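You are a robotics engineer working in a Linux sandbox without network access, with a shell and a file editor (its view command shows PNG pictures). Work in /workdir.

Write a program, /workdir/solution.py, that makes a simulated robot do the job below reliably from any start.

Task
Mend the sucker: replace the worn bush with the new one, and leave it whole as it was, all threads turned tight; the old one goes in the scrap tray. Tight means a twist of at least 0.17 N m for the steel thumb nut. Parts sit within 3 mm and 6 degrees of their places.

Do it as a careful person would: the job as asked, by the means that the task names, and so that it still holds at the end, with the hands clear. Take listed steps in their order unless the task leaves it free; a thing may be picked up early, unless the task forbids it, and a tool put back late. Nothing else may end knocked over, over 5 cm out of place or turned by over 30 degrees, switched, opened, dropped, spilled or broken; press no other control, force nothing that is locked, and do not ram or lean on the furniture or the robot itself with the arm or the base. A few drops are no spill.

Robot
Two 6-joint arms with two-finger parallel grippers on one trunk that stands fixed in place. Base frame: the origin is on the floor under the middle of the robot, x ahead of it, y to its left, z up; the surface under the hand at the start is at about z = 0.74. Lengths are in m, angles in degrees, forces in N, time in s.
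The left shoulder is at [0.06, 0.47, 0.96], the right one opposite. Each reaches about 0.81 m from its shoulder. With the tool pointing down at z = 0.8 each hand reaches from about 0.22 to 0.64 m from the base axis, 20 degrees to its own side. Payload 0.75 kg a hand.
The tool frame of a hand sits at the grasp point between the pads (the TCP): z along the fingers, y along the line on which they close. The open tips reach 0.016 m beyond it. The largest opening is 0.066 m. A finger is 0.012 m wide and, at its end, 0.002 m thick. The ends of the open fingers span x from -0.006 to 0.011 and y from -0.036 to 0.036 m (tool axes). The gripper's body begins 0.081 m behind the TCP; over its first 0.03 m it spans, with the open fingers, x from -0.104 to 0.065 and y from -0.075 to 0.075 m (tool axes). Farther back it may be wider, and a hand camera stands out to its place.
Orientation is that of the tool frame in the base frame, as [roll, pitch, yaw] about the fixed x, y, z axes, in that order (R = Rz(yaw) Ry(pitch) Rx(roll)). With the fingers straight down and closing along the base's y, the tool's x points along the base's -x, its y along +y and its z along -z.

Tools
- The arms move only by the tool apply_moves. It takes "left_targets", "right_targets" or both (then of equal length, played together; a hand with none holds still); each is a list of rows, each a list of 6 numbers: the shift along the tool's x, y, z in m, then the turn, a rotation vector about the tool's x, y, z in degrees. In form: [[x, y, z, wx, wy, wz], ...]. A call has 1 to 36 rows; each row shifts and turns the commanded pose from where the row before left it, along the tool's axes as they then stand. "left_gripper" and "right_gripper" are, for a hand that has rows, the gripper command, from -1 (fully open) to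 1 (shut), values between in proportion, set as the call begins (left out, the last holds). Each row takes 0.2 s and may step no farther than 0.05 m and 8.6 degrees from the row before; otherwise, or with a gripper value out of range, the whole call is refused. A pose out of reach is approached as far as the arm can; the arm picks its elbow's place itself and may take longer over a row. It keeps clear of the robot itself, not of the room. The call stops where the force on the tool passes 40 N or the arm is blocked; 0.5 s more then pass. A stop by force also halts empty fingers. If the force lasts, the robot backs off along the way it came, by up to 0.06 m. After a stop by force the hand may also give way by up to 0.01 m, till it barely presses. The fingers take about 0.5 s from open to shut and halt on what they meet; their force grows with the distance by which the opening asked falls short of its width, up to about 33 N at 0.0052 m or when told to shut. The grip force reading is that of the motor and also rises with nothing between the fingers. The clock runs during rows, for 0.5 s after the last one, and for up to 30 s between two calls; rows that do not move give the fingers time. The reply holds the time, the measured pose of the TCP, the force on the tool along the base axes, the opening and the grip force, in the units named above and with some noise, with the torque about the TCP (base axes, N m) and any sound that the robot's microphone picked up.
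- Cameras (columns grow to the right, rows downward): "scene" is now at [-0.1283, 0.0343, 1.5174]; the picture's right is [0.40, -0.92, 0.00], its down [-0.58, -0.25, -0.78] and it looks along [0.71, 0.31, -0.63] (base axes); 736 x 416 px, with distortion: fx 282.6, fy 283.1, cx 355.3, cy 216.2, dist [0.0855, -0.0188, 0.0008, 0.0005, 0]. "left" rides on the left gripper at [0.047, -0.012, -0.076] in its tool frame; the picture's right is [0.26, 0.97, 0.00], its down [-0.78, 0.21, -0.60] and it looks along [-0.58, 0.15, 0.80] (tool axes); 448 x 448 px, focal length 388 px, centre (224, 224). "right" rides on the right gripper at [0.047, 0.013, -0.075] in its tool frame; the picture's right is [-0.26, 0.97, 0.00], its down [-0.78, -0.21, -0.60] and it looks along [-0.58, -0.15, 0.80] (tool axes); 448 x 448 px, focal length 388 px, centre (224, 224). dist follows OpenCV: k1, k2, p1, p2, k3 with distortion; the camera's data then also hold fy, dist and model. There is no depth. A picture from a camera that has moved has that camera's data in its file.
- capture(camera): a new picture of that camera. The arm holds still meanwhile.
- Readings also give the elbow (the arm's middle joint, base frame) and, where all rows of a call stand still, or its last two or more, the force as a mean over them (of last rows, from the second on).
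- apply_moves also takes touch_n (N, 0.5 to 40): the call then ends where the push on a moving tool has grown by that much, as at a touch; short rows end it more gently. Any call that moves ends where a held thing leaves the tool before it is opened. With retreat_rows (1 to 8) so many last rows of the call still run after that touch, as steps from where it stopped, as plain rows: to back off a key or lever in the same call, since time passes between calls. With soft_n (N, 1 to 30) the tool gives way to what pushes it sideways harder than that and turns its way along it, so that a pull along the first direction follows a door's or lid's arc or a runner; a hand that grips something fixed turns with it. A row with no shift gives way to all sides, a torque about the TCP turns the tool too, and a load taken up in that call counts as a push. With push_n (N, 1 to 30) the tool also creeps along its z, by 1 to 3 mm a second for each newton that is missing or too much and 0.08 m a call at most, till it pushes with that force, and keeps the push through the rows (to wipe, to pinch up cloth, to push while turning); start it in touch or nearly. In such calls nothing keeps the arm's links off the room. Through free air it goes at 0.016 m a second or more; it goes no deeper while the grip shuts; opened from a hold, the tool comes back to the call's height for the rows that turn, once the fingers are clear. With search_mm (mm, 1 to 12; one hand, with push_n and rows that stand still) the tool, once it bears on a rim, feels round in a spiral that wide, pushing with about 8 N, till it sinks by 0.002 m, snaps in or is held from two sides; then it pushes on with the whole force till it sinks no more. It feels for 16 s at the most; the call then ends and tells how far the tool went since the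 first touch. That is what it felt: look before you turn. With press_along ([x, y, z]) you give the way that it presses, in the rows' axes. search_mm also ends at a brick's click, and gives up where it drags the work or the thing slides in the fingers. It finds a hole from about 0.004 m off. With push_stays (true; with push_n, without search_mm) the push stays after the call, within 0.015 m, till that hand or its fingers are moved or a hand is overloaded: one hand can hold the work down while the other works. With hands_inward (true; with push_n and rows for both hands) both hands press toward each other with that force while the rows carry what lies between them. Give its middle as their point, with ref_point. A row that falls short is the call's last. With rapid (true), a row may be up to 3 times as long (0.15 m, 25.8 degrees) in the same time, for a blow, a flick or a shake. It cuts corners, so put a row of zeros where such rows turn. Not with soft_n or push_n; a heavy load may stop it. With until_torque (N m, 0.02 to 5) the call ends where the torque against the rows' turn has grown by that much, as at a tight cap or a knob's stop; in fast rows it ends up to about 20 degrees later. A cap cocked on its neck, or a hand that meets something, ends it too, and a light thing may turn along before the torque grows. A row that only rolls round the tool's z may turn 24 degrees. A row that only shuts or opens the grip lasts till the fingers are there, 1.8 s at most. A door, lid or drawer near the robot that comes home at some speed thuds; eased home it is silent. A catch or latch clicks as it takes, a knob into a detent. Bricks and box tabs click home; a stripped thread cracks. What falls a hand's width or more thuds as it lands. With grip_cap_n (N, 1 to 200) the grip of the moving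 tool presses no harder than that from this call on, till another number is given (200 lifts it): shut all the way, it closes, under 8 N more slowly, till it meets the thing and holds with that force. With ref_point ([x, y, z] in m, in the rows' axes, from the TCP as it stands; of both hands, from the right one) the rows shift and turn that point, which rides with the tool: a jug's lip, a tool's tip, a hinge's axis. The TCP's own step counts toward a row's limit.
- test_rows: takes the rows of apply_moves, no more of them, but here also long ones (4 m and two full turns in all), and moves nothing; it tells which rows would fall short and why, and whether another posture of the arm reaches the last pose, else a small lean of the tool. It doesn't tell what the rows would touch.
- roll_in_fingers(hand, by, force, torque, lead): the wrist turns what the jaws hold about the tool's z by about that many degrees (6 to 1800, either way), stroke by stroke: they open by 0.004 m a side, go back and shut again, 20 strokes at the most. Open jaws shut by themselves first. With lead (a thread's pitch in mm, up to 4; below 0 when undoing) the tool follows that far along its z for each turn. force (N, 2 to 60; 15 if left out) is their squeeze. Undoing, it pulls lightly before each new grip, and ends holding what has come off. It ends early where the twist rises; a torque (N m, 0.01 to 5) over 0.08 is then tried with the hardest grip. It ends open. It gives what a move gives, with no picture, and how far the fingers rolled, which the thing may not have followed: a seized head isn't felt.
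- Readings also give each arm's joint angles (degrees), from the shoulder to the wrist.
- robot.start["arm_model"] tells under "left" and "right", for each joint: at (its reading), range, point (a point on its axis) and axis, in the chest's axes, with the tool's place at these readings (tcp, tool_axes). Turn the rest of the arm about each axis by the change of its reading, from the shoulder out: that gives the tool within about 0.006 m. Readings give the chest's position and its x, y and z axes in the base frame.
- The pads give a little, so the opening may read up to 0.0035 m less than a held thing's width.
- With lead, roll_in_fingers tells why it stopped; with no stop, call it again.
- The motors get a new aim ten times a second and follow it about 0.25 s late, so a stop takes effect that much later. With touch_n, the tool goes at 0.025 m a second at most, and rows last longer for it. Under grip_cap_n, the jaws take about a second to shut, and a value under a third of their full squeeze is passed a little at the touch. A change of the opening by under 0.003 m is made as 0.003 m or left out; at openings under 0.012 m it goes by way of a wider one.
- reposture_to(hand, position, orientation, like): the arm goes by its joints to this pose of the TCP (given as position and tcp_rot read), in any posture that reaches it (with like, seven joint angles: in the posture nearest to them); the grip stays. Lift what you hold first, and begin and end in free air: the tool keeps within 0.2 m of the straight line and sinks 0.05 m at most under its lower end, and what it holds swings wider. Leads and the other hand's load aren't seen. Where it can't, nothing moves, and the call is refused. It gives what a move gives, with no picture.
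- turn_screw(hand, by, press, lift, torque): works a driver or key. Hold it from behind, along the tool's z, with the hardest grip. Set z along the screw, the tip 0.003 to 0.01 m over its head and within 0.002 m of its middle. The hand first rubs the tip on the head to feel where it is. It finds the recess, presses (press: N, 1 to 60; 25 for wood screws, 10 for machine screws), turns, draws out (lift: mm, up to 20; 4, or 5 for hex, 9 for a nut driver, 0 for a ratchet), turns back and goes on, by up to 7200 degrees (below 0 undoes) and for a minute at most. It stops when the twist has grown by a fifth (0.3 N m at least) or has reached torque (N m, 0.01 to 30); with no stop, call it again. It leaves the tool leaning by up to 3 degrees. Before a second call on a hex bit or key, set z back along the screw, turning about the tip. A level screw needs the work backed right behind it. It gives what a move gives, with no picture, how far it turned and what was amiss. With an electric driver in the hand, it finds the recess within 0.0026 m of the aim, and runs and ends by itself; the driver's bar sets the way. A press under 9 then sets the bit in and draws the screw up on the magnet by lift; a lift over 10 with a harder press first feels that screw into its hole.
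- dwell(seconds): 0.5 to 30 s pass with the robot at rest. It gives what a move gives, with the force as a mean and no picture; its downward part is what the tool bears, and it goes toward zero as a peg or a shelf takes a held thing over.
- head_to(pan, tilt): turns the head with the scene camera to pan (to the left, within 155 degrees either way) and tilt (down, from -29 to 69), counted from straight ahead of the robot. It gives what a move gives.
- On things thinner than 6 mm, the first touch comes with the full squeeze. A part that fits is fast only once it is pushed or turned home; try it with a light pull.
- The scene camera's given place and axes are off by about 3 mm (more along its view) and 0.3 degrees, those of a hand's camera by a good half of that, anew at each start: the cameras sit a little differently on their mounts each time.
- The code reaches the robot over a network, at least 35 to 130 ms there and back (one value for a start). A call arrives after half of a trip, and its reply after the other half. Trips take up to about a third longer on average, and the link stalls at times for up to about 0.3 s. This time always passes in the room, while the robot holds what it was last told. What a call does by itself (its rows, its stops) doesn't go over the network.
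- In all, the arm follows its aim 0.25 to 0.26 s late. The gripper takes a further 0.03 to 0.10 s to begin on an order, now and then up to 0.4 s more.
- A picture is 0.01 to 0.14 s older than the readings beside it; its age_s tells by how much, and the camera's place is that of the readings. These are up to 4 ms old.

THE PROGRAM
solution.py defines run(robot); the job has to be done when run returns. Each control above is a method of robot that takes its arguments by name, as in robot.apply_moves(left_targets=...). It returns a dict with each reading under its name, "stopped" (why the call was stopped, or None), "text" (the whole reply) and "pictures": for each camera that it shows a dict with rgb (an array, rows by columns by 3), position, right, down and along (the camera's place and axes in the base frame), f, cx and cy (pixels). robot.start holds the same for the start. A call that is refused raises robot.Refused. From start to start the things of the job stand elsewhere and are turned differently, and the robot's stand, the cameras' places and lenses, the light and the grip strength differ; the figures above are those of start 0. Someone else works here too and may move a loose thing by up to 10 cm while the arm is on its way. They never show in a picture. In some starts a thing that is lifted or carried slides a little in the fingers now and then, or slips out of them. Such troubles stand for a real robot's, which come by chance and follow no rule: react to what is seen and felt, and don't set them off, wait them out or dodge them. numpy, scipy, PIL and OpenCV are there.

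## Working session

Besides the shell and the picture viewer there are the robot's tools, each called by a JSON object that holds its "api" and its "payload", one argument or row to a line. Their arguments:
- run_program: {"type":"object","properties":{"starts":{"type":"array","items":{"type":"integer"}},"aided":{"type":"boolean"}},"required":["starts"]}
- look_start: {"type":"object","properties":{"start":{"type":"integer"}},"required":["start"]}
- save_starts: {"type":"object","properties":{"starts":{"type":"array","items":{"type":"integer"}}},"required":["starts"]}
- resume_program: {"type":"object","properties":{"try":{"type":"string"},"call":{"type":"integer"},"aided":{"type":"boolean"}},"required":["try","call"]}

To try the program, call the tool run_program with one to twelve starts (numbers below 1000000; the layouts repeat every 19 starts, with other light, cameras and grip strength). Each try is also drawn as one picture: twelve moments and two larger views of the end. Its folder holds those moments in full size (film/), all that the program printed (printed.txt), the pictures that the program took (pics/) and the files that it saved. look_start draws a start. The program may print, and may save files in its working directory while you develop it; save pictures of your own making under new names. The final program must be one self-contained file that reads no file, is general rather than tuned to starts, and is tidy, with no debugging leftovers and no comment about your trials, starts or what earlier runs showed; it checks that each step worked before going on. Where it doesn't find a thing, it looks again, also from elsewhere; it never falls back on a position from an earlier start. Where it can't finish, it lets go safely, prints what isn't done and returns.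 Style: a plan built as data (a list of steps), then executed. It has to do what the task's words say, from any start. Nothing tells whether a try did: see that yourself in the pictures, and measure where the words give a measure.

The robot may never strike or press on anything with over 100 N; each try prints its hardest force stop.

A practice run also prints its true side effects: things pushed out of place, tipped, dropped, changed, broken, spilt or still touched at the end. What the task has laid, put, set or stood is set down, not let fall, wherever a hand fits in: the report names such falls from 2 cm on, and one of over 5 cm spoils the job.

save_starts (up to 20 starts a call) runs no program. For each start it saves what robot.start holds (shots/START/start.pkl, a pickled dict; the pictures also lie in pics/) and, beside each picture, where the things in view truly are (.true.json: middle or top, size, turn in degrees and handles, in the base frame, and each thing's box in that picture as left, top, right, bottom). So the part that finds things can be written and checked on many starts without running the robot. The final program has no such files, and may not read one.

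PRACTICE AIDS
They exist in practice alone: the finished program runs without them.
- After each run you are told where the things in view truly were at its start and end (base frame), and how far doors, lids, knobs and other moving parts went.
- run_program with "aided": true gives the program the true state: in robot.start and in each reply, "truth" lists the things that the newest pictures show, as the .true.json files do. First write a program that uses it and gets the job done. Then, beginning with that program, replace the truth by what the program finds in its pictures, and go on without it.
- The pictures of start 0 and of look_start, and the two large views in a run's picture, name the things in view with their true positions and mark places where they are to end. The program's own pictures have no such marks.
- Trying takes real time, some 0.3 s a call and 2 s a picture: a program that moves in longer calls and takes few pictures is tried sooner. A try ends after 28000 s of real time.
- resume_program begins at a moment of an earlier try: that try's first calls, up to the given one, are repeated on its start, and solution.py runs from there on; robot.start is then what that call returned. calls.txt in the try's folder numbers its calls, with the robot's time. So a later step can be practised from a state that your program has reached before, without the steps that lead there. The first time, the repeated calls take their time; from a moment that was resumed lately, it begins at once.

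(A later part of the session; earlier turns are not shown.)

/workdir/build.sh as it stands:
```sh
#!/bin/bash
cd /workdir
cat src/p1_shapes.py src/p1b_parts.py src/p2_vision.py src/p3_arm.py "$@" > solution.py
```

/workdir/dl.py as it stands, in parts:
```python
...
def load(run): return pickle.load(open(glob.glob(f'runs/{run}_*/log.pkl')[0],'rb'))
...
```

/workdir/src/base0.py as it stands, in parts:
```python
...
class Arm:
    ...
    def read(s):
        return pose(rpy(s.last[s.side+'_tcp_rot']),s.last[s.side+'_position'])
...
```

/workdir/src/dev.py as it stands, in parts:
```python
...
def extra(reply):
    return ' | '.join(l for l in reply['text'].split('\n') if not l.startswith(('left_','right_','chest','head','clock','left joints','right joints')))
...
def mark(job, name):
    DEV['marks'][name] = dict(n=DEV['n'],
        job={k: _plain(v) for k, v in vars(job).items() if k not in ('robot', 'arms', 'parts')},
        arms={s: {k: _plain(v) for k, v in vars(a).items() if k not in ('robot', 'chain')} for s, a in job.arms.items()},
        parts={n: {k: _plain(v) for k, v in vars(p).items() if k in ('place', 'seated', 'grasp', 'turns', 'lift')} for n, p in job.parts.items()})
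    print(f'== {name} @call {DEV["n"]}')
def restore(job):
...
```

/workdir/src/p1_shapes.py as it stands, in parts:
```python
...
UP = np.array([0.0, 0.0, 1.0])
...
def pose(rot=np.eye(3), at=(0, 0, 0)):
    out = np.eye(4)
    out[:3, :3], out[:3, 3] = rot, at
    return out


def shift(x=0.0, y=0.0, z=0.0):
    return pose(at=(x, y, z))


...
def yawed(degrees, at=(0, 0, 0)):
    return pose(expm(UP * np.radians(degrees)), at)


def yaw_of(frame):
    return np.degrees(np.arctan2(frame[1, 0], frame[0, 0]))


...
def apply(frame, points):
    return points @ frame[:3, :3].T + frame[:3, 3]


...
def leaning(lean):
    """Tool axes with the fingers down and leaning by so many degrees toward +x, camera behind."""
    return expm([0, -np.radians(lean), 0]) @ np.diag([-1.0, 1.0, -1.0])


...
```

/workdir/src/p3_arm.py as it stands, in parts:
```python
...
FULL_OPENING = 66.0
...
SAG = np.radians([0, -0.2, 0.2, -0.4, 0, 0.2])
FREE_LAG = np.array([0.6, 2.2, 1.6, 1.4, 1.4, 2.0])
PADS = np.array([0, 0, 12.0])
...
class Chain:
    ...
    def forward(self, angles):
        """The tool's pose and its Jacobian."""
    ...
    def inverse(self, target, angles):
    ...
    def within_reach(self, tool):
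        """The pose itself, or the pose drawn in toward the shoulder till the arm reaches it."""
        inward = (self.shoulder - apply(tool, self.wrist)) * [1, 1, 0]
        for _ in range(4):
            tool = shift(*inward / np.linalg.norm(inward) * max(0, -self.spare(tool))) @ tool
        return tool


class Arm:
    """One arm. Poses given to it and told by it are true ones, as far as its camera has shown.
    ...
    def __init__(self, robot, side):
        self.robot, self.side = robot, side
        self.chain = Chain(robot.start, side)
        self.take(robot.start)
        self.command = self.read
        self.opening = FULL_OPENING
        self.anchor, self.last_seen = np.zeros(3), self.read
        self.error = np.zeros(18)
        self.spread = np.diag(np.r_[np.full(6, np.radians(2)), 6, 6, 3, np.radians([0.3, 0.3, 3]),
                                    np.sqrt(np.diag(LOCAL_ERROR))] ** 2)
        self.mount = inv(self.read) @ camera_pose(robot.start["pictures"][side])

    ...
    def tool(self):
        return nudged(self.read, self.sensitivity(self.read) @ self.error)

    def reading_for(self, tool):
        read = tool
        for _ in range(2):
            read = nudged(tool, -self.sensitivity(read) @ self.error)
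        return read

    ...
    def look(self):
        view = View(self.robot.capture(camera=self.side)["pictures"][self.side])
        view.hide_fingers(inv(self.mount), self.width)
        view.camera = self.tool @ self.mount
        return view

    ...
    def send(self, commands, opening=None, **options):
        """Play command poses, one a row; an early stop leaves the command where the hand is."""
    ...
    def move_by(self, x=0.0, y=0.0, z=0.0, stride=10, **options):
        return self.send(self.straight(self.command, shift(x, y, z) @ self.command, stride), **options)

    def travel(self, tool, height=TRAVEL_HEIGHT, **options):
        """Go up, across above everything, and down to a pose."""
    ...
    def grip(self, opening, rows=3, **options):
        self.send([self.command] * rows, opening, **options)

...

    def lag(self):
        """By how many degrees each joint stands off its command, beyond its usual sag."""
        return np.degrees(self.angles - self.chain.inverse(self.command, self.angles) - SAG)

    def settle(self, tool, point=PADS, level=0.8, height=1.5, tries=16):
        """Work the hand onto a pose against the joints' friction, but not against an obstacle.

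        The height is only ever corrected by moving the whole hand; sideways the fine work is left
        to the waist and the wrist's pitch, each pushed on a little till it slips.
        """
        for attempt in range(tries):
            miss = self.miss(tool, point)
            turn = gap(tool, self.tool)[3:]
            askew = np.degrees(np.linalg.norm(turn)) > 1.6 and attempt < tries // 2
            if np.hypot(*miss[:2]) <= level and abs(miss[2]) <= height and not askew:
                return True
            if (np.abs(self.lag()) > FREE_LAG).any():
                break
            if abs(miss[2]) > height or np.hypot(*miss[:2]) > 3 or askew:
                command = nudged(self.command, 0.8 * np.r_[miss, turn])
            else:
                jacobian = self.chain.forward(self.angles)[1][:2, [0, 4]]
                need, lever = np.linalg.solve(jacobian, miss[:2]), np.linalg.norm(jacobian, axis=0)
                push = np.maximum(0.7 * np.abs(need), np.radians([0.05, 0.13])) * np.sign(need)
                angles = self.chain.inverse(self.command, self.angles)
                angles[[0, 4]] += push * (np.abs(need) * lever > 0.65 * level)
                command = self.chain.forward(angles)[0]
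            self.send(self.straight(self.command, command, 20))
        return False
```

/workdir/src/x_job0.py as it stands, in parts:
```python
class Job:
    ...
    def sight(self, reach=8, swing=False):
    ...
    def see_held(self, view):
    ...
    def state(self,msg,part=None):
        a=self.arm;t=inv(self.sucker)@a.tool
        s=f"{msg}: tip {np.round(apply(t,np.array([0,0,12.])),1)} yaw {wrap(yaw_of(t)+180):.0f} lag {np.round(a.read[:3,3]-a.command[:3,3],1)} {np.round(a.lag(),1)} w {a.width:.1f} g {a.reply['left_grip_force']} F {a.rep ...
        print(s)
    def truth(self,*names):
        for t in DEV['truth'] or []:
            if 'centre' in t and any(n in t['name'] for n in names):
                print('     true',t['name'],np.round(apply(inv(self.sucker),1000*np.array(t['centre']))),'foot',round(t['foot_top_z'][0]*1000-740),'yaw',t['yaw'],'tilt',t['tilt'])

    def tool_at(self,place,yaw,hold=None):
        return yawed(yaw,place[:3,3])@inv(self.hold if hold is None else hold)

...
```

View /workdir/v/a.png

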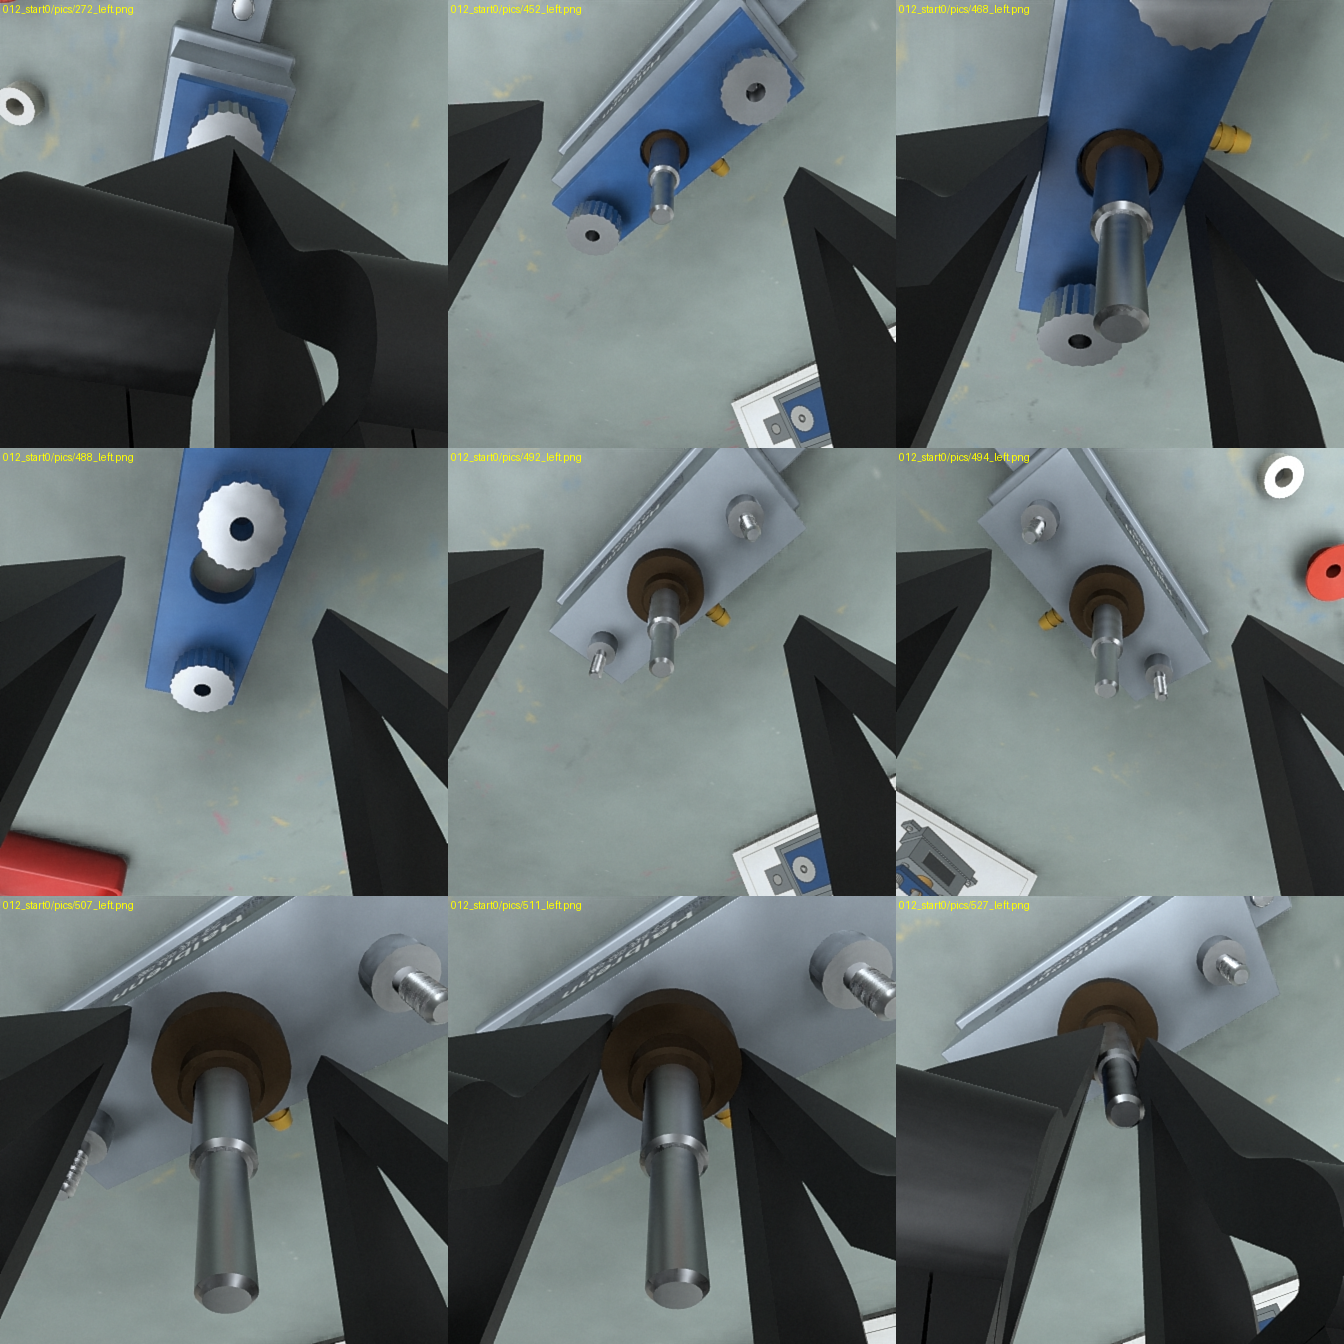

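```bash
cd /workdir && grep -v "lower" runs/012*/printed.txt | sed -n 73,90p | cut -c1-170; python -c "
from dl import *
D=load('012')
for n,name,kw,r in D['log']:
    if n in (234,235,385): print(n,r['text'])
print([t for t in D['truth'] if 'centre' in t and ('piston' in t['name'] or 'bush' in t['name'])])
"
```

```text
settled True 2: tip [ 1.2  0.9 56.6] yaw 45 lag [-3.5 -1.6 -3.7] [ 0.3  0.5 -0.   0.4  0.1 -0. ] w 48.9 g 0.0 F [-7.8, 2.5, -1.0] Tz -0.04  stops so far: 1, the hardest a
gripped: tip [ 1.3  0.9 56.7] yaw 45 lag [-3.4 -1.7 -3.5] [0.3 0.5 0.1 0.4 0.1 0. ] w 32.7 g 32.4 F [-4.2, 1.4, -0.4] Tz -0.05  stops so far: 1, the hardest at 50 N
  sight 0.32 430 corr [-0.6 -0.2  0.2] [0.3 0.2 0. ]
  held 0.48 157 moved [-0.3 -0.1  2. ] [ 0.2 -0.2 -0. ]
== bush gripped @call 461
pull: tip [ 0.5  0.  57.4] yaw 45 lag [ -3.9  -1.6 -15.1] [ 0.4  1.6  0.4  0.3 -1.2  0.2] w 32.7 g 33.4 F [-3.3, 1.8, -14.3] Tz -0.06  stops so far: 1, the hardest at 50 
     true sucker piston [-1. -1. 71.] foot 24 yaw -44.0 tilt 2
     true worn bush [ 0.  0. 53.] foot 38 yaw -45.0 tilt 1
pull: tip [-0.8 -1.1 60.8] yaw 44 lag [ -5.4  -1.4 -23.7] [ 0.4  2.6  0.3  0.3 -1.3 -0.1] w 32.4 g 32.3 F [7.8, -3.4, -19.6] Tz -0.1  stops so far: 1, the hardest at 50 N
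     true sucker piston [-1. -1. 71.] foot 24 yaw -44.0 tilt 2
     true worn bush [ 0.  0. 54.] foot 38 yaw -44.0 tilt 3
pull: tip [ 0.7 -0.4 85.4] yaw 45 lag [ -3.9  -1.8 -11. ] [ 0.4  1.1  0.4  0.3 -0.7  0.2] w 10.8 g 33.0 F [3.2, -2.1, -0.8] Tz -0.1  stops so far: 1, the hardest at 50 N
     true sucker piston [ 1. -1. 71.] foot 24 yaw -44.0 tilt 1
     true worn bush [ 0.  0. 53.] foot 38 yaw -37.0 tilt 0
pull: tip [-1.7 -1.8 87.7] yaw 45 lag [ -6.3  -1.  -20.8] [ 0.4  2.1  0.7  0.4 -1.   0.3] w 10.8 g 33.1 F [-3.1, 1.5, -17.5] Tz -0.1  stops so far: 1, the hardest at 50 N
     true sucker piston [-1. -1. 73.] foot 26 yaw -44.0 tilt 3
     true worn bush [-1. -1. 54.] foot 38 yaw -36.0 tilt 3
pull: tip [-3.1 -2.7 89.9] yaw 45 lag [ -7.7  -0.5 -30.6] [ 0.4  3.1  1.   0.4 -1.4  0.4] w 11.1 g 33.0 F [4.4, -3.1, -27.2] Tz -0.11  stops so far: 1, the hardest at 50 
234 clock: 241.4
left_position: [0.4781, 0.2848, 0.8276]
left_tcp_rot: [176.9, -1.5, 132.5]
left_ft_force: [6.7, -3.1, -0.6]
left_torque: [-0.04, -0.23, 0.06]
left_gripper_width: 0.0221
left_grip_force: 32.8
left_joint angles: [25.4, 30.8, 0.0, 91.5, -4.1, 58.1, -20.0]
left_elbow: [0.2451, 0.382, 1.1869]
right_position: [0.331, -0.357, 0.9986]
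right_tcp_rot: [179.0, -0.8, -180.0]
right_ft_force: [8.0, 3.5, 3.4]
right_torque: [-0.16, 0.21, 0.01]
right_gripper_width: 0.0659
right_grip_force: 0.2
right_joint angles: [21.8, -10.7, 0.0, 113.8, 1.3, 77.4, 21.4]
right_elbow: [0.063, -0.469, 1.2658]
left joints allow a turn about the tool's z of: [150.0, -190.0]
chest position: [0.0003, 0.0002, 0.96]
chest axes: [[1.0, 0.0, -0.0002], [0.0, 1.0, 0.0], [0.0002, 0.0, 1.0]]
head pan, tilt: [23.6, 39.2]
235 clock: 244.2
left_position: [0.4749, 0.2864, 0.8611]
left_tcp_rot: [177.2, -2.6, 131.9]
left_ft_force: [8.0, -2.9, 1.6]
left_torque: [0.07, 0.33, 0.06]
left_gripper_width: 0.0
left_grip_force: 24.6
left_joint angles: [25.4, 27.6, 0.0, 89.7, -4.0, 64.2, -21.0]
left_elbow: [0.233, 0.3878, 1.198]
right_position: [0.3311, -0.3569, 0.9985]
right_tcp_rot: [178.9, -0.8, 180.0]
right_ft_force: [2.2, 0.7, 2.0]
right_torque: [-0.16, 0.29, 0.05]
right_gripper_width: 0.0659
right_grip_force: 0.1
right_joint angles: [21.8, -10.7, 0.0, 113.8, 1.3, 77.3, 21.4]
right_elbow: [0.063, -0.469, 1.2658]
left joints allow a turn about the tool's z of: [150.0, -190.0]
chest position: [0.0001, 0.0002, 0.96]
chest axes: [[1.0, 0.0, 0.0], [0.0, 1.0, 0.0], [0.0, 0.0, 1.0]]
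head pan, tilt: [23.6, 39.2]
stopped in row 8 (left hand): the held thing left the tool; the commanded pose is now the measured one
385 clock: 416.3
left_position: [0.5427, 0.2205, 0.8407]
left_tcp_rot: [176.4, -0.5, 133.3]
left_ft_force: [7.6, -4.6, 0.6]
left_torque: [0.0, 0.19, 0.06]
left_gripper_width: 0.0221
left_grip_force: 32.5
left_joint angles: [28.7, 45.2, 0.0, 62.1, -3.8, 72.1, -17.0]
left_elbow: [0.2841, 0.3481, 1.129]
right_position: [0.3311, -0.3568, 0.9984]
right_tcp_rot: [178.9, -0.8, 180.0]
right_ft_force: [2.2, 0.7, 1.2]
right_torque: [-0.13, 0.25, 0.03]
right_gripper_width: 0.0659
right_grip_force: 0.0
right_joint angles: [21.8, -10.7, 0.0, 113.8, 1.3, 77.3, 21.4]
right_elbow: [0.063, -0.469, 1.2658]
left joints allow a turn about the tool's z of: [150.0, -190.0]
chest position: [0.0001, 0.0002, 0.96]
chest axes: [[1.0, 0.0, 0.0], [0.0, 1.0, 0.0], [0.0, 0.0, 1.0]]
head pan, tilt: [23.6, 39.2]
stops so far: 1, the hardest at 50 N
[{'name': 'sucker piston', 'centre': [0.505, 0.255, 0.818], 'size': [0.024, 0.024, 0.093], 'yaw': -43.0, 'tilt': 6, 'foot_top_z': [0.77, 0.866]}, {'name': 'new bush', 'centre': [0.333, 0.271, 0.755], 'size': [0.034, 0.032, 0.03], 'yaw': 20.0, 'tilt': 0, 'foot_top_z': [0.74, 0.77]}, {'name': 'worn bush', 'centre': [0.508, 0.255, 0.799], 'size': [0.034, 0.032, 0.03], 'yaw': -35.0, 'tilt': 6, 'foot_top_z': [0.782, 0.816]}]
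```

```bash
cd /workdir && python - <<'EOF'
s=open('/workdir/src/p3_arm.py').read()
s=s.replace("PADS = ","STIFFNESS = 1000 * np.array([43, 265, 227, 10.6, 37, 10.4])\nPADS = ",1)
s=s.replace('''    def settle(''','''    def bearing(self, lift, point=PADS):
        """The joint offsets with which the hand pulls a point straight up with so many newtons."""
        frame, jacobian = self.chain.forward(self.angles)
        force = UP * lift
        return jacobian.T @ np.r_[force, np.cross(frame[:3, :3] @ point, force)] / STIFFNESS

    def drive(self, angles, rows=1, **options):
        """Take the command to these joint angles."""
        start = self.chain.inverse(self.command, self.angles)
        return self.send([self.chain.forward(start + (angles - start) * (k + 1) / rows)[0] for k in range(rows)],
                         **options)

    def settle(''',1)
open('/workdir/src/p3_arm.py','w').write(s)
s=open('/workdir/src/x_job0.py').read()
s=s.replace("{extra(a.reply)}\"","{a.reply.get('heard') or ''}\"")
open('/workdir/src/x_job0.py','w').write(s)
EOF
cat > src/x1.py <<'EOF'

RESUME=('012','bush gripped')
def run(robot):
    J=Job(robot);restore(J);arm=J.arm;P=J.parts
    def roll(deg,**kw):
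        n=int(np.ceil(abs(deg)/20))
        return arm.send([arm.command@yawed(-deg*(k+1)/n) for k in range(n)],**kw)
    for F in (0,5,9,13,17,21,25,29,33):
        arm.drive(arm.angles-SAG+arm.bearing(F),rows=3);J.state(f'F {F}')
        roll(-20);J.state('  twist');roll(20);J.state('  twist');arm.look();J.truth('worn','piston')
        if arm.tool[2,3]>740+75: break
EOF
./build.sh src/x_job0.py src/x1.py src/dev.py && python -c "import solution"
```

```text
(no output)
```

{"api": "resume_program", "payload": {
  "try": "012_start0",
  "call": 461,
  "aided": true
}}

```text
start 0: the program ran to its end; ended at 540 s after 24 calls; force stops 1, the hardest at 50 N; side effects: lifter bush old is still touched; picture: runs/013_start0/film.png
truly, at the start (base frame, m): sucker piston middle [0.509, 0.255, 0.802], turned -45.0 degrees; new bush middle [0.333, 0.271, 0.755], turned 20.0 degrees; blue cover plate middle [0.509, 0.255, 0.804], turned -45.0 degrees; white spacer ring middle [0.509, 0.255, 0.832], turned -45.0 degrees; steel thumb nut middle [0.477, 0.286, 0.814], turned -45.0 degrees; steel thumb nut middle [0.541, 0.223, 0.814], turned -45.0 degrees; red sucker cup middle [0.509, 0.255, 0.847], turned -45.0 degrees; worn bush middle [0.509, 0.255, 0.793], turned -45.0 degrees; scrap tray top [0.516, -0.134, 0.744], turned -56.0 degrees; scrap tray middle [0.516, -0.134, 0.752], turned -56.0 degrees
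truly, at the end (base frame, m): sucker piston middle [0.511, 0.254, 0.811], turned -43.0 degrees; new bush middle [0.333, 0.271, 0.755], turned 20.0 degrees; blue cover plate middle [0.36, 0.121, 0.744], turned -45.0 degrees; white spacer ring middle [0.434, 0.195, 0.746], turned -45.0 degrees; steel thumb nut middle [0.346, 0.136, 0.754], turned -110.0 degrees; steel thumb nut middle [0.391, 0.094, 0.754], turned -24.0 degrees; red sucker cup middle [0.388, 0.234, 0.748], turned -45.0 degrees; worn bush middle [0.51, 0.254, 0.802], turned -39.0 degrees; scrap tray top [0.516, -0.134, 0.744], turned -56.0 degrees; leaflet middle [0.749, 0.534, 0.873], turned -44.0 degrees; scrap tray middle [0.516, -0.134, 0.752], turned -56.0 degrees
ist: tip [ 2.  -0.2 56.7] yaw 26 lag [-3.3  1.8 -5.4] [ 0.   0.5  0.3  0.4 -0.1  0.6] w 31.6 g 32.7 F [-8.7, 5.4, -0.9] Tz 0.07  
  twist: tip [ 1.9  0.2 57.7] yaw 45 lag [-3.   2.2 -4.5] [-0.   0.5  0.1  0.3  0.2 -0.1] w 31.6 g 33.3 F [-14.0, 7.9, -1.0] Tz -0.05  
     true sucker piston [ 1. -1. 71.] foot 25 yaw -44.0 tilt 1
     true worn bush [ 1. -1. 54.] foot 39 yaw -36.0 tilt 0
F 9: tip [ 1.8  0.2 58.6] yaw 45 lag [-6.2  3.  -9.7] [0.  1.  0.4 0.4 0.4 0.2] w 31.6 g 33.2 F [-10.8, 5.8, -1.6] Tz 0.02  
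  twist: tip [ 2.2  0.6 58.7] yaw 26 lag [-5.7  3.  -9.5] [-0.   1.   0.4  0.5  0.3  0.8] w 31.6 g 33.1 F [-7.7, 3.5, -1.8] Tz -0.01  
  twist: tip [ 1.9  0.5 58.9] yaw 45 lag [-5.9  3.2 -9.4] [-0.   1.   0.4  0.4  0.4 -0.1] w 31.6 g 33.6 F [-7.5, 5.0, -1.6] Tz -0.04  
     true sucker piston [ 1.  1. 71.] foot 25 yaw -44.0 tilt 0
     true worn bush [ 1.  0. 55.] foot 40 yaw -36.0 tilt 0
F 13: tip [ 1.9  0.7 59.1] yaw 45 lag [ -8.7   3.8 -15.6] [-0.   1.4  0.9  0.7  0.1  0.2] w 31.6 g 33.1 F [-7.1, 3.2, -7.8] Tz 0.05  
  twist: tip [ 2.3  0.7 60. ] yaw 25 lag [ -8.4   3.3 -14.6] [0.1 1.4 0.6 0.4 0.4 0.8] w 31.6 g 33.0 F [-7.8, 3.5, -6.4] Tz 0.03  
  twist: tip [ 2.1  0.9 60.1] yaw 45 lag [ -8.4   3.7 -14.6] [ 0.1  1.4  0.6  0.4  0.4 -0.2] w 31.9 g 33.1 F [-1.8, 1.3, -6.9] Tz -0.02  
     true sucker piston [ 1.  1. 71.] foot 25 yaw -44.0 tilt 0
     true worn bush [ 1.  0. 56.] foot 41 yaw -37.0 tilt 1
F 17: tip [ 2.2  1.1 61.7] yaw 44 lag [-11.2   3.9 -19.4] [0.1 1.8 0.8 0.6 0.6 0.2] w 31.6 g 33.8 F [-7.9, 4.0, -9.7] Tz 0.02  
  twist: tip [ 2.9  0.8 62.2] yaw 25 lag [-11.    3.1 -18.8] [0.2 1.8 0.7 0.6 0.6 0.6] w 31.6 g 32.5 F [-6.8, 2.6, -10.0] Tz 0.04  
  twist: tip [ 2.6  1.1 62.6] yaw 44 lag [-10.9   3.6 -18.5] [ 0.2  1.8  0.6  0.5  0.7 -0.3] w 31.6 g 33.0 F [-1.7, 0.4, -7.0] Tz -0.11  
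     true sucker piston [ 1.  0. 71.] foot 25 yaw -44.0 tilt 1
     true worn bush [ 1.  0. 58.] foot 43 yaw -38.0 tilt 2
F 21: tip [ 2.7  1.6 64.5] yaw 44 lag [-13.6   4.  -24.6] [0.2 2.3 1.1 0.7 0.6 0.3] w 31.6 g 32.8 F [4.9, -1.7, -10.8] Tz 0.04  
  twist: tip [ 3.7  0.9 66.1] yaw 24 lag [-13.4   2.7 -22.8] [0.4 2.1 1.  0.6 0.6 0.7] w 31.9 g 33.1 F [-4.1, 1.0, -10.6] Tz 0.02  
  twist: tip [ 3.4  1.6 66.4] yaw 43 lag [-13.1   3.4 -22.6] [ 0.3  2.2  0.8  0.5  0.8 -0.3] w 31.9 g 33.1 F [-6.4, 2.9, -9.2] Tz -0.02  
     true sucker piston [ 2.  1. 71.] foot 24 yaw -43.0 tilt 3
     true worn bush [ 1.  0. 62.] foot 46 yaw -39.0 tilt 4
calls 485 pictures 6 real 23
```

```bash
cd /workdir
python - <<'EOF'
s=open('/workdir/src/p3_arm.py').read()
old=s[s.index("    def bearing("):]
new='''    def bearing(self, point=PADS):
        """The joint offsets with which the hand pulls a point straight up with one newton."""
        frame, jacobian = self.chain.forward(self.angles)
        return jacobian.T @ np.r_[UP, np.cross(frame[:3, :3] @ point, UP)] / STIFFNESS

    def aims(self):
        return self.chain.inverse(self.command, self.angles)

    def effort(self):
        """The upward pull, in newtons, that the shoulder spends on its friction and on the work."""
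        return (self.aims() + SAG - self.angles)[1] / self.bearing()[1]

    def angles_for(self, tool):
        return self.chain.inverse(self.chain.within_reach(self.reading_for(tool)), self.angles)

    def drive(self, aims, rows=1, wait=0, **options):
        """Take the command to these joint angles, after so many rows of standing still."""
        start = self.aims()
        rows = max(rows, int(np.ceil(np.max(np.degrees(np.abs(aims - start)) / [2, 2, 3, 4, 4, 8]))))
        path = [self.chain.forward(start + (aims - start) * (k + 1) / rows)[0] for k in range(rows)]
        return self.send([self.command] * wait + path, **options)

    def roll(self, degrees, wait=0, stride=23, **options):
        """Roll the hand; positive is clockwise as seen from above."""
        n = int(np.ceil(abs(degrees) / stride))
        rows = [self.command @ yawed(degrees * (k + 1) / n) for k in range(n)]
        return self.send([self.command] * wait + rows, **options)

    def relax(self, effort=4.0):
        """Take the strain out of all joints."""
        self.drive(self.angles - SAG + effort * self.bearing())

    def held_back(self, aims):
        """Aims with the weak joints kept near where they are, so that nothing is forced sideways."""
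        return np.clip(aims, self.angles - SAG - LARGEST_LAG, self.angles - SAG + LARGEST_LAG)

    def settle(self, tool, point=PADS, level=0.8, tries=12):
        """Work a point of the hand onto the upright through its place in a pose.

        The fine work is left to the two wrist joints, each pushed on a little till it slips.
        """
        for _ in range(tries):
            miss = self.miss(tool, point)
            if np.hypot(*miss[:2]) <= level:
                return True
            aims = self.aims()
            if np.hypot(*miss[:2]) > 2.5:
                aims += 0.8 * (self.angles_for(shift(z=-miss[2]) @ tool) - self.angles)
            else:
                jacobian = self.chain.forward(self.angles)[1][:2, 3:5]
                need = np.linalg.solve(jacobian, miss[:2])
                wanted = np.abs(need) * np.linalg.norm(jacobian, axis=0) > 0.65 * level
                aims[3:5] += wanted * np.sign(need) * np.maximum(0.7 * np.abs(need), np.radians(0.12))
            self.drive(self.held_back(aims))
        return False

    def creep(self, tool, point=PADS, force=5.0, stride=3.0, wiggle=0.0, steer=0.6, near=0.6):
        """Work straight up or down to a pose with at most this force beyond the arm's friction.

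        Gives the distance that is left. A wiggle of the wrist keeps a sliding part from jamming.
        """
        way = np.sign(self.miss(tool, point)[2])
        free = self.free_effort[way]
        aims = self.aims()
        if way * (free - self.effort()) > 3:
            aims += (free - 1.5 * way - self.effort()) * self.bearing(point)
        progress, turned, idle = stride, 0.0, 0
        for _ in range(int(2 * abs(self.miss(tool, point)[2]) / stride + force) + 20):
            left = way * self.miss(tool, point)[2]
            if left <= near or idle >= 2:
                break
            here = shift(z=-way * left) @ tool
            step = min(stride, left)
            rest = self.angles_for(here)
            ahead = self.angles_for(shift(z=way * step) @ here) - rest
            share = np.clip(progress / step, 0, 1)
            room = force - way * (self.effort() - free)
            aims += ahead * share + way * min(1.3 * step * (1 - share), room) * self.bearing(point)
            astray = rest - self.angles
            astray[5] += turned
            aims += steer * astray * (np.abs(astray) > DEAD_ZONE)
            aims = self.held_back(aims)
            swing = -np.radians(wiggle) * (np.sign(turned) or 1) - turned
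            aims[5], turned = aims[5] + swing, turned + swing
            if not self.drive(aims, 1 + int(step / 3.1)):
                break
            progress = left - way * self.miss(tool, point)[2]
            idle = idle + 1 if room < 1 and progress < 0.3 else 0
            if progress > 0.6 * step and way * (self.effort() - free) < 0:
                free = self.effort()
        if turned:
            self.roll(-np.degrees(turned))
        return way * self.miss(tool, point)[2]
'''
s=s.replace(old,new)
old=s[s.index("    def lag("):s.index("    def bearing(")]
s=s.replace(old,"")
s=s.replace("FREE_LAG = np.array([0.6, 2.2, 1.6, 1.4, 1.4, 2.0])","LARGEST_LAG = np.radians([0.7, 8, 8, 1.6, 1.0, 2.5])\nDEAD_ZONE = np.radians([0.04, 0.05, 0.08, 0.15, 0.12, 0.3])")
s=s.replace("        self.opening = FULL_OPENING\n","        self.opening = FULL_OPENING\n        self.free_effort = {1: 16.0, -1: -3.0}\n",1)
open('/workdir/src/p3_arm.py','w').write(s)
s=open('/workdir/src/x_job0.py').read()
s=s.replace("{np.round(a.lag(),1)}","{np.round(np.degrees(a.angles-a.aims()-SAG),1)} eff {a.effort():.1f}").replace("lag {np.round(a.read[:3,3]-a.command[:3,3],1)} ","")
open('/workdir/src/x_job0.py','w').write(s)
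EOF
cat > src/x1.py <<'EOF'

RESUME=('012','bush gripped')
def verbose(J):
    d=Arm.drive
    def drive(s,*a,**k):
        r=d(s,*a,**k);J.state('    d');return r
    Arm.drive=drive
def run(robot):
    J=Job(robot);restore(J);arm=J.arm;P=J.parts;verbose(J)
    sy=yaw_of(J.sucker)+90
    tool=arm.tool
    for h in (20,45,80):
        print('left',arm.creep(shift(z=h)@tool,force=20,stride=4,wiggle=8));arm.look();J.truth('worn','piston')
    J.see_held(J.sight())
    bush=P['worn bush'];place=yawed(sy-60,apply(J.sucker,np.array([60,-110,0.])));tool=J.tool_at(place,sy-60)
    arm.travel(shift(z=15)@tool);J.see_held(J.sight());tool=J.tool_at(place,sy-60)
    print('left',arm.creep(shift(z=-5)@tool,force=4));arm.grip(50);J.held=None;arm.move_by(z=50);arm.look();J.truth('worn')
    mark(J,'bare')
    for yaw,back,z in((sy-15,30,150),(sy-60,30,135),(sy+40,30,135)):
        arm.travel(yawed(yaw,J.sucker[:3,3])@pose(leaning(0),[-back,0,z]),opening=66);J.sight()
    J.truth('piston')
    tool=yawed(sy-30,J.sucker[:3,3])@shift(z=105)@pose(leaning(0))@shift(-2,0,-12)
    arm.travel(shift(z=25)@tool,opening=30);J.sight()
    arm.creep(tool);arm.grip(0);J.state('grip')
    print('left',arm.creep(shift(z=-14)@tool,force=15,wiggle=8));arm.look();J.truth('piston')
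    arm.relax();arm.grip(30);arm.move_by(z=40);J.sight();J.truth('piston')
    mark(J,'pressed')
EOF
./build.sh src/x_job0.py src/x1.py src/dev.py && python -c "import solution"
```

```text
(no output)
```

{"api": "resume_program", "payload": {
  "try": "012_start0",
  "call": 461,
  "aided": true
}}

```text
start 0: the program ran to its end; ended at 601 s after 71 calls; force stops 0; side effects: none; picture: runs/014_start0/film.png
truly, at the start (base frame, m): sucker piston middle [0.509, 0.255, 0.802], turned -45.0 degrees; new bush middle [0.333, 0.271, 0.755], turned 20.0 degrees; blue cover plate middle [0.509, 0.255, 0.804], turned -45.0 degrees; white spacer ring middle [0.509, 0.255, 0.832], turned -45.0 degrees; steel thumb nut middle [0.477, 0.286, 0.814], turned -45.0 degrees; steel thumb nut middle [0.541, 0.223, 0.814], turned -45.0 degrees; red sucker cup middle [0.509, 0.255, 0.847], turned -45.0 degrees; worn bush middle [0.509, 0.255, 0.793], turned -45.0 degrees; scrap tray top [0.516, -0.134, 0.744], turned -56.0 degrees; scrap tray middle [0.516, -0.134, 0.752], turned -56.0 degrees
truly, at the end (base frame, m): sucker piston middle [0.51, 0.254, 0.803], turned -33.0 degrees; new bush middle [0.333, 0.271, 0.755], turned 20.0 degrees; blue cover plate middle [0.36, 0.121, 0.744], turned -45.0 degrees; white spacer ring middle [0.434, 0.195, 0.746], turned -45.0 degrees; steel thumb nut middle [0.346, 0.136, 0.754], turned -110.0 degrees; steel thumb nut middle [0.391, 0.094, 0.754], turned -24.0 degrees; red sucker cup middle [0.388, 0.234, 0.748], turned -45.0 degrees; worn bush middle [0.475, 0.134, 0.755], turned -52.0 degrees; scrap tray top [0.516, -0.134, 0.744], turned -56.0 degrees; leaflet middle [0.749, 0.534, 0.873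], turned -44.0 degrees; scrap tray middle [0.516, -0.134, 0.752], turned -56.0 degrees
0.6  0.2  0.4 -0.8  0.6] eff -5.6 w 30.0 g 0.0 F [1.9, -1.5, 3.4] Tz 0.05  
    d: tip [ -0.2   0.9 123. ] yaw 60 [ 0.5 -0.3 -0.   0.4 -0.3  0.6] eff -2.6 w 30.0 g 0.1 F [-8.0, 4.4, 0.6] Tz -0.02  
    d: tip [  1.5   1.7 120.7] yaw 60 [ 0.6 -0.2 -0.2  0.4 -0.3  0.5] eff -2.2 w 30.0 g 0.1 F [3.6, -2.8, 4.5] Tz 0.06  
    d: tip [  1.4   1.5 118.7] yaw 60 [ 0.7 -0.5 -0.1  0.2 -0.5  0.6] eff -4.3 w 30.0 g 0.0 F [3.3, -2.4, 5.2] Tz 0.07  
    d: tip [  0.3   2.1 116.4] yaw 60 [ 0.5 -0.6 -0.2  0.4 -0.4  0.6] eff -5.4 w 30.0 g 0.0 F [3.0, -1.2, 4.8] Tz -0.05  
    d: tip [ -0.3   1.4 112.6] yaw 60 [ 0.5 -0.6 -0.1  0.4 -0.5  0.5] eff -5.8 w 30.0 g 0.1 F [2.5, -2.0, 5.5] Tz -0.02  
    d: tip [  0.    1.4 109.3] yaw 60 [ 0.4 -0.5 -0.1  0.6 -0.3  0.4] eff -5.0 w 30.0 g 0.0 F [2.9, -1.4, 5.5] Tz -0.01  
    d: tip [  0.9   1.7 105.4] yaw 60 [ 0.3 -0.3 -0.4  0.7 -0.1  0.5] eff -2.7 w 30.0 g 0.1 F [-2.3, 0.8, 3.7] Tz 0.04  
grip: tip [  0.8   1.8 104.9] yaw 60 [ 0.3 -0.2 -0.4  0.7 -0.1  0.5] eff -2.1 w 6.5 g 32.9 F [-3.5, 0.5, 5.2] Tz 0.06  
    d: tip [  2.    3.1 104.6] yaw 53 [ 0.3 -0.3 -0.9  0.6  0.2  1.2] eff -2.8 w 6.5 g 32.9 F [3.1, -2.9, 7.1] Tz 0.16  
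    d: tip [  0.7   2.7 101.3] yaw 67 [ 0.2 -0.6 -0.6  0.3 -0.5  0.1] eff -5.8 w 6.7 g 32.9 F [7.1, -2.4, 8.5] Tz -0.03  
    d: tip [  1.2   2.8 100.4] yaw 53 [ 0.1 -0.8 -0.6  0.5 -0.5  1.3] eff -7.7 w 6.5 g 33.2 F [-0.5, -0.2, 9.2] Tz 0.09  
    d: tip [-0.4  0.2 95.6] yaw 67 [ 0.2 -0.7 -0.7  0.4 -0.3  0.2] eff -6.8 w 6.7 g 32.3 F [-8.9, 4.9, 9.1] Tz 0.0  
    d: tip [ 0.4  0.4 95.1] yaw 52 [ 0.2 -0.9 -1.   0.6  0.2  0.7] eff -8.2 w 6.5 g 33.2 F [0.8, -0.8, 16.0] Tz 0.05  
    d: tip [ 1.5  0.7 94.5] yaw 67 [ 0.2 -1.2 -1.2  0.5  0.1 -0.2] eff -11.4 w 6.7 g 33.0 F [3.1, -0.4, 16.8] Tz 0.01  
    d: tip [ 0.8  0.8 93.1] yaw 53 [ 0.3 -1.6 -1.1  0.4 -0.2  1.1] eff -15.1 w 6.5 g 32.9 F [-0.3, -0.1, 17.8] Tz 0.11  
    d: tip [ 1.1  0.8 91.9] yaw 67 [ 0.3 -1.8 -1.2  0.3 -0.1  0.1] eff -16.2 w 6.7 g 33.2 F [-8.7, 5.2, 19.1] Tz -0.04  
    d: tip [ 0.7  0.7 90.5] yaw 53 [ 0.2 -1.7 -1.2  0.5 -0.   1. ] eff -15.6 w 6.5 g 33.4 F [-2.6, 1.9, 19.2] Tz 0.08  
left -0.7368101117556307
     true sucker piston [ 1.  1. 63.] foot 16 yaw -33.0 tilt 2
    d: tip [ 1.1  0.8 90.4] yaw 45 [0.  0.5 0.2 0.2 0.1 0. ] eff 4.5 w 6.7 g 32.7 F [-1.0, 0.6, 2.7] Tz -0.02  
  sight 0.49 612 corr [-0.5  0.4 -0.2] [-0.2 -0.1 -0.1]
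     true sucker piston [ 1.  0. 63.] foot 16 yaw -33.0 tilt 2
== pressed @call 532
calls 532 pictures 12 real 81
```

```bash
cd /workdir && cut -c1-130 runs/014*/printed.txt | sed 's/ w [0-9.]* g [0-9.]*//'
```

```text
    d: tip [ 1.6  0.8 57.6] yaw 38 [ 0.5  1.9  0.8  0.6 -0.4  1.4] eff 18.0 F [3.3, -2.4, -10.3] Tz 0.11  
    d: tip [ 2.4  1.7 62.6] yaw 52 [ 0.5  2.   0.9  0.5 -0.2  0.1] eff 18.2 F [2.1, -1.2, -10.1] Tz -0.03  
    d: tip [ 2.4  1.9 67. ] yaw 37 [ 0.4  2.   0.7  0.5 -0.2  0.9] eff 18.6 F [-2.1, 0.1, -14.6] Tz -0.01  
    d: tip [ 2.7  2.1 73.2] yaw 52 [ 0.4  1.8  0.7  0.4 -0.3 -0. ] eff 16.5 F [3.5, -1.9, -11.1] Tz -0.06  
    d: tip [ 3.2  1.8 78.7] yaw 37 [ 0.4  1.7  0.5  0.5 -0.3  0.6] eff 15.4 F [0.0, 0.0, -9.4] Tz -0.05  
left -2.460291176263354
     true sucker piston [ 1.  0. 71.] foot 24 yaw -44.0 tilt 1
     true worn bush [ 2.  1. 75.] foot 60 yaw -54.0 tilt 0
    d: tip [ 3.7  1.5 85.6] yaw 24 [ 0.5  1.5  0.2  0.4 -0.2  0.5] eff 13.8 F [1.0, -1.3, -8.7] Tz 0.04  
    d: tip [ 2.6  2.  89.4] yaw 43 [ 0.3  1.4  0.4  0.5 -0.6  0.1] eff 13.0 F [0.3, 0.2, -9.3] Tz 0.01  
    d: tip [ 3.1  2.  92.3] yaw 30 [ 0.3  1.5  0.6  0.5 -0.7  0.5] eff 13.5 F [-0.4, 0.4, -8.8] Tz 0.01  
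    d: tip [ 3.1  2.3 96.8] yaw 48 [ 0.2  1.5  0.5  0.5 -0.2 -0.2] eff 14.1 F [0.0, -0.1, -8.9] Tz -0.01  
    d: tip [  4.2   2.3 102.3] yaw 35 [ 0.2  1.4  0.5  0.5 -0.6  0.5] eff 12.5 F [4.2, -2.4, -8.3] Tz 0.03  
left -0.9046416635939067
     true sucker piston [ 2.  1. 71.] foot 24 yaw -44.0 tilt 2
     true worn bush [ 3.  1. 99.] foot 84 yaw -56.0 tilt 1
    d: tip [  4.8   2.1 108.2] yaw 22 [ 0.2  1.5  0.5  0.7 -0.3  0.2] eff 13.5 F [4.1, -3.2, -9.3] Tz -0.07  
    d: tip [  5.1   2.9 113.5] yaw 40 [ 0.2  1.4  0.4  0.5 -0.3 -0.3] eff 12.8 F [5.1, -3.1, -7.0] Tz 0.0  
    d: tip [  5.    3.1 115.9] yaw 27 [ 0.2  1.4  0.6  0.4 -0.8  0.4] eff 13.1 F [2.4, -2.0, -7.3] Tz 0.01  
    d: tip [  7.    4.1 122.2] yaw 46 [ 0.1  1.4  0.4  0.3 -0.5  0.2] eff 13.1 F [0.2, 0.5, -8.8] Tz 0.0  
    d: tip [  7.1   2.7 125.7] yaw 32 [ 0.1  1.3  0.7  0.5 -0.7  0.1] eff 12.1 F [0.9, 0.8, -8.8] Tz -0.04  
    d: tip [  7.7   3.9 129.1] yaw 51 [ 0.1  1.5  0.7  0.3 -0.5  0.1] eff 13.2 F [6.1, -2.2, -7.2] Tz -0.01  
    d: tip [  9.1   3.3 134. ] yaw 36 [ 0.1  1.6  0.4  0.4 -0.3  0.2] eff 14.2 F [6.3, -1.9, -7.8] Tz -0.01  
    d: tip [  8.9   3.3 138. ] yaw 52 [ 0.1  1.5  0.3  0.5 -0.5 -0.1] eff 13.6 F [0.0, -0.4, -8.2] Tz -0.06  
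left -3.541930569642318
     true sucker piston [ 3.  1. 71.] foot 24 yaw -44.0 tilt 3
     true worn bush [  8.   1. 136.] foot 120 yaw -22.0 tilt 2
  sight 0.41 593 corr [-0.2  0.4  0.3] [-0.1 -0.2 -0.1]
  held 0.51 195 moved [-0.8  0.  -0.7] [-0.3  0.8 -0. ]
  sight 0.0 0 corr [0. 0. 0.] [0. 0. 0.]
  held 0.53 195 moved [-0.  -0.   0.1] [0.1 0.  0. ]
    d: tip [  64.9 -109.7   32.4] yaw 30 [ 0.2 -0.1 -0.5  0.2 -0.4  0.2] eff -1.0 F [4.3, -3.1, 2.5] Tz 0.08  
    d: tip [  61.  -109.6   27.1] yaw 30 [ 0.3  0.1 -0.5 -0.   0.1  0.4] eff 0.9 F [-4.7, 3.8, 2.6] Tz 0.02  
    d: tip [  60.6 -109.2   23.1] yaw 30 [ 0.3  0.3 -0.6  0.1  0.5  0.5] eff 2.3 F [-12.4, 9.9, 3.0] Tz 0.04  
    d: tip [  61.3 -109.3   21.3] yaw 30 [ 0.4  0.2 -0.7  0.1  0.6  0.6] eff 1.5 F [-9.6, 6.9, 1.9] Tz 0.01  
    d: tip [  62.  -108.9   19.2] yaw 30 [ 0.4  0.1 -1.  -0.1  0.7  0.6] eff 1.1 F [-6.7, 4.1, 6.0] Tz 0.07  
    d: tip [  63.3 -109.1   19.1] yaw 30 [ 0.5 -0.2 -1.1 -0.1  0.5  0.6] eff -1.9 F [0.0, -1.0, 9.1] Tz 0.13  
    d: tip [  63.3 -109.    19.1] yaw 30 [ 0.6 -0.2 -1.1 -0.1  0.5  0.8] eff -1.4 F [-0.8, -1.8, 9.0] Tz 0.12  
    d: tip [  63.4 -108.9   19.1] yaw 30 [ 0.6 -0.2 -1.2 -0.   0.4  0.8] eff -1.5 F [-9.4, 5.8, 8.7] Tz 0.03  
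left 7.467053550014498
     true worn bush [  62. -110.   15.] foot 0 yaw -52.0 tilt 0
== bare @call 499
  sight 0.52 907 corr [ 0.1 -0.4 -0.1] [ 0.2 -0.2 -0. ]
  sight 0.48 853 corr [-0.4  0.6  0.2] [-0.1 -0.1  0. ]
  sight 0.45 886 corr [-0.1 -0.   0.4] [ 0.  -0.1 -0. ]
     true sucker piston [ 3.  1. 71.] foot 24 yaw -44.0 tilt 3
  sight 0.42 692 corr [-0.2  0.4 -0.3] [-0.1 -0.1 -0.1]
    d: tip [  3.4  -1.3 131.2] yaw 60 [ 0.6 -0.6  0.1  0.5 -0.8  0.6] eff -5.5 F [-1.9, 1.1, 1.7] Tz 0.02  
    d: tip [  1.8   0.3 128.1] yaw 60 [ 0.6 -0.6  0.2  0.4 -0.8  0.6] eff -5.6 F [1.9, -1.5, 3.4] Tz 0.05  
    d: tip [ -0.2   0.9 123. ] yaw 60 [ 0.5 -0.3 -0.   0.4 -0.3  0.6] eff -2.6 F [-8.0, 4.4, 0.6] Tz -0.02  
    d: tip [  1.5   1.7 120.7] yaw 60 [ 0.6 -0.2 -0.2  0.4 -0.3  0.5] eff -2.2 F [3.6, -2.8, 4.5] Tz 0.06  
    d: tip [  1.4   1.5 118.7] yaw 60 [ 0.7 -0.5 -0.1  0.2 -0.5  0.6] eff -4.3 F [3.3, -2.4, 5.2] Tz 0.07  
    d: tip [  0.3   2.1 116.4] yaw 60 [ 0.5 -0.6 -0.2  0.4 -0.4  0.6] eff -5.4 F [3.0, -1.2, 4.8] Tz -0.05  
    d: tip [ -0.3   1.4 112.6] yaw 60 [ 0.5 -0.6 -0.1  0.4 -0.5  0.5] eff -5.8 F [2.5, -2.0, 5.5] Tz -0.02  
    d: tip [  0.    1.4 109.3] yaw 60 [ 0.4 -0.5 -0.1  0.6 -0.3  0.4] eff -5.0 F [2.9, -1.4, 5.5] Tz -0.01  
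    d: tip [  0.9   1.7 105.4] yaw 60 [ 0.3 -0.3 -0.4  0.7 -0.1  0.5] eff -2.7 F [-2.3, 0.8, 3.7] Tz 0.04  
grip: tip [  0.8   1.8 104.9] yaw 60 [ 0.3 -0.2 -0.4  0.7 -0.1  0.5] eff -2.1 F [-3.5, 0.5, 5.2] Tz 0.06  
    d: tip [  2.    3.1 104.6] yaw 53 [ 0.3 -0.3 -0.9  0.6  0.2  1.2] eff -2.8 F [3.1, -2.9, 7.1] Tz 0.16  
    d: tip [  0.7   2.7 101.3] yaw 67 [ 0.2 -0.6 -0.6  0.3 -0.5  0.1] eff -5.8 F [7.1, -2.4, 8.5] Tz -0.03  
    d: tip [  1.2   2.8 100.4] yaw 53 [ 0.1 -0.8 -0.6  0.5 -0.5  1.3] eff -7.7 F [-0.5, -0.2, 9.2] Tz 0.09  
    d: tip [-0.4  0.2 95.6] yaw 67 [ 0.2 -0.7 -0.7  0.4 -0.3  0.2] eff -6.8 F [-8.9, 4.9, 9.1] Tz 0.0  
    d: tip [ 0.4  0.4 95.1] yaw 52 [ 0.2 -0.9 -1.   0.6  0.2  0.7] eff -8.2 F [0.8, -0.8, 16.0] Tz 0.05  
    d: tip [ 1.5  0.7 94.5] yaw 67 [ 0.2 -1.2 -1.2  0.5  0.1 -0.2] eff -11.4 F [3.1, -0.4, 16.8] Tz 0.01  
    d: tip [ 0.8  0.8 93.1] yaw 53 [ 0.3 -1.6 -1.1  0.4 -0.2  1.1] eff -15.1 F [-0.3, -0.1, 17.8] Tz 0.11  
    d: tip [ 1.1  0.8 91.9] yaw 67 [ 0.3 -1.8 -1.2  0.3 -0.1  0.1] eff -16.2 F [-8.7, 5.2, 19.1] Tz -0.04  
    d: tip [ 0.7  0.7 90.5] yaw 53 [ 0.2 -1.7 -1.2  0.5 -0.   1. ] eff -15.6 F [-2.6, 1.9, 19.2] Tz 0.08  
left -0.7368101117556307
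     true sucker piston [ 1.  1. 63.] foot 16 yaw -33.0 tilt 2
    d: tip [ 1.1  0.8 90.4] yaw 45 [0.  0.5 0.2 0.2 0.1 0. ] eff 4.5 F [-1.0, 0.6, 2.7] Tz -0.02  
  sight 0.49 612 corr [-0.5  0.4 -0.2] [-0.2 -0.1 -0.1]
     true sucker piston [ 1.  0. 63.] foot 16 yaw -33.0 tilt 2
== pressed @call 532
calls 532 pictures 12 real 81
```

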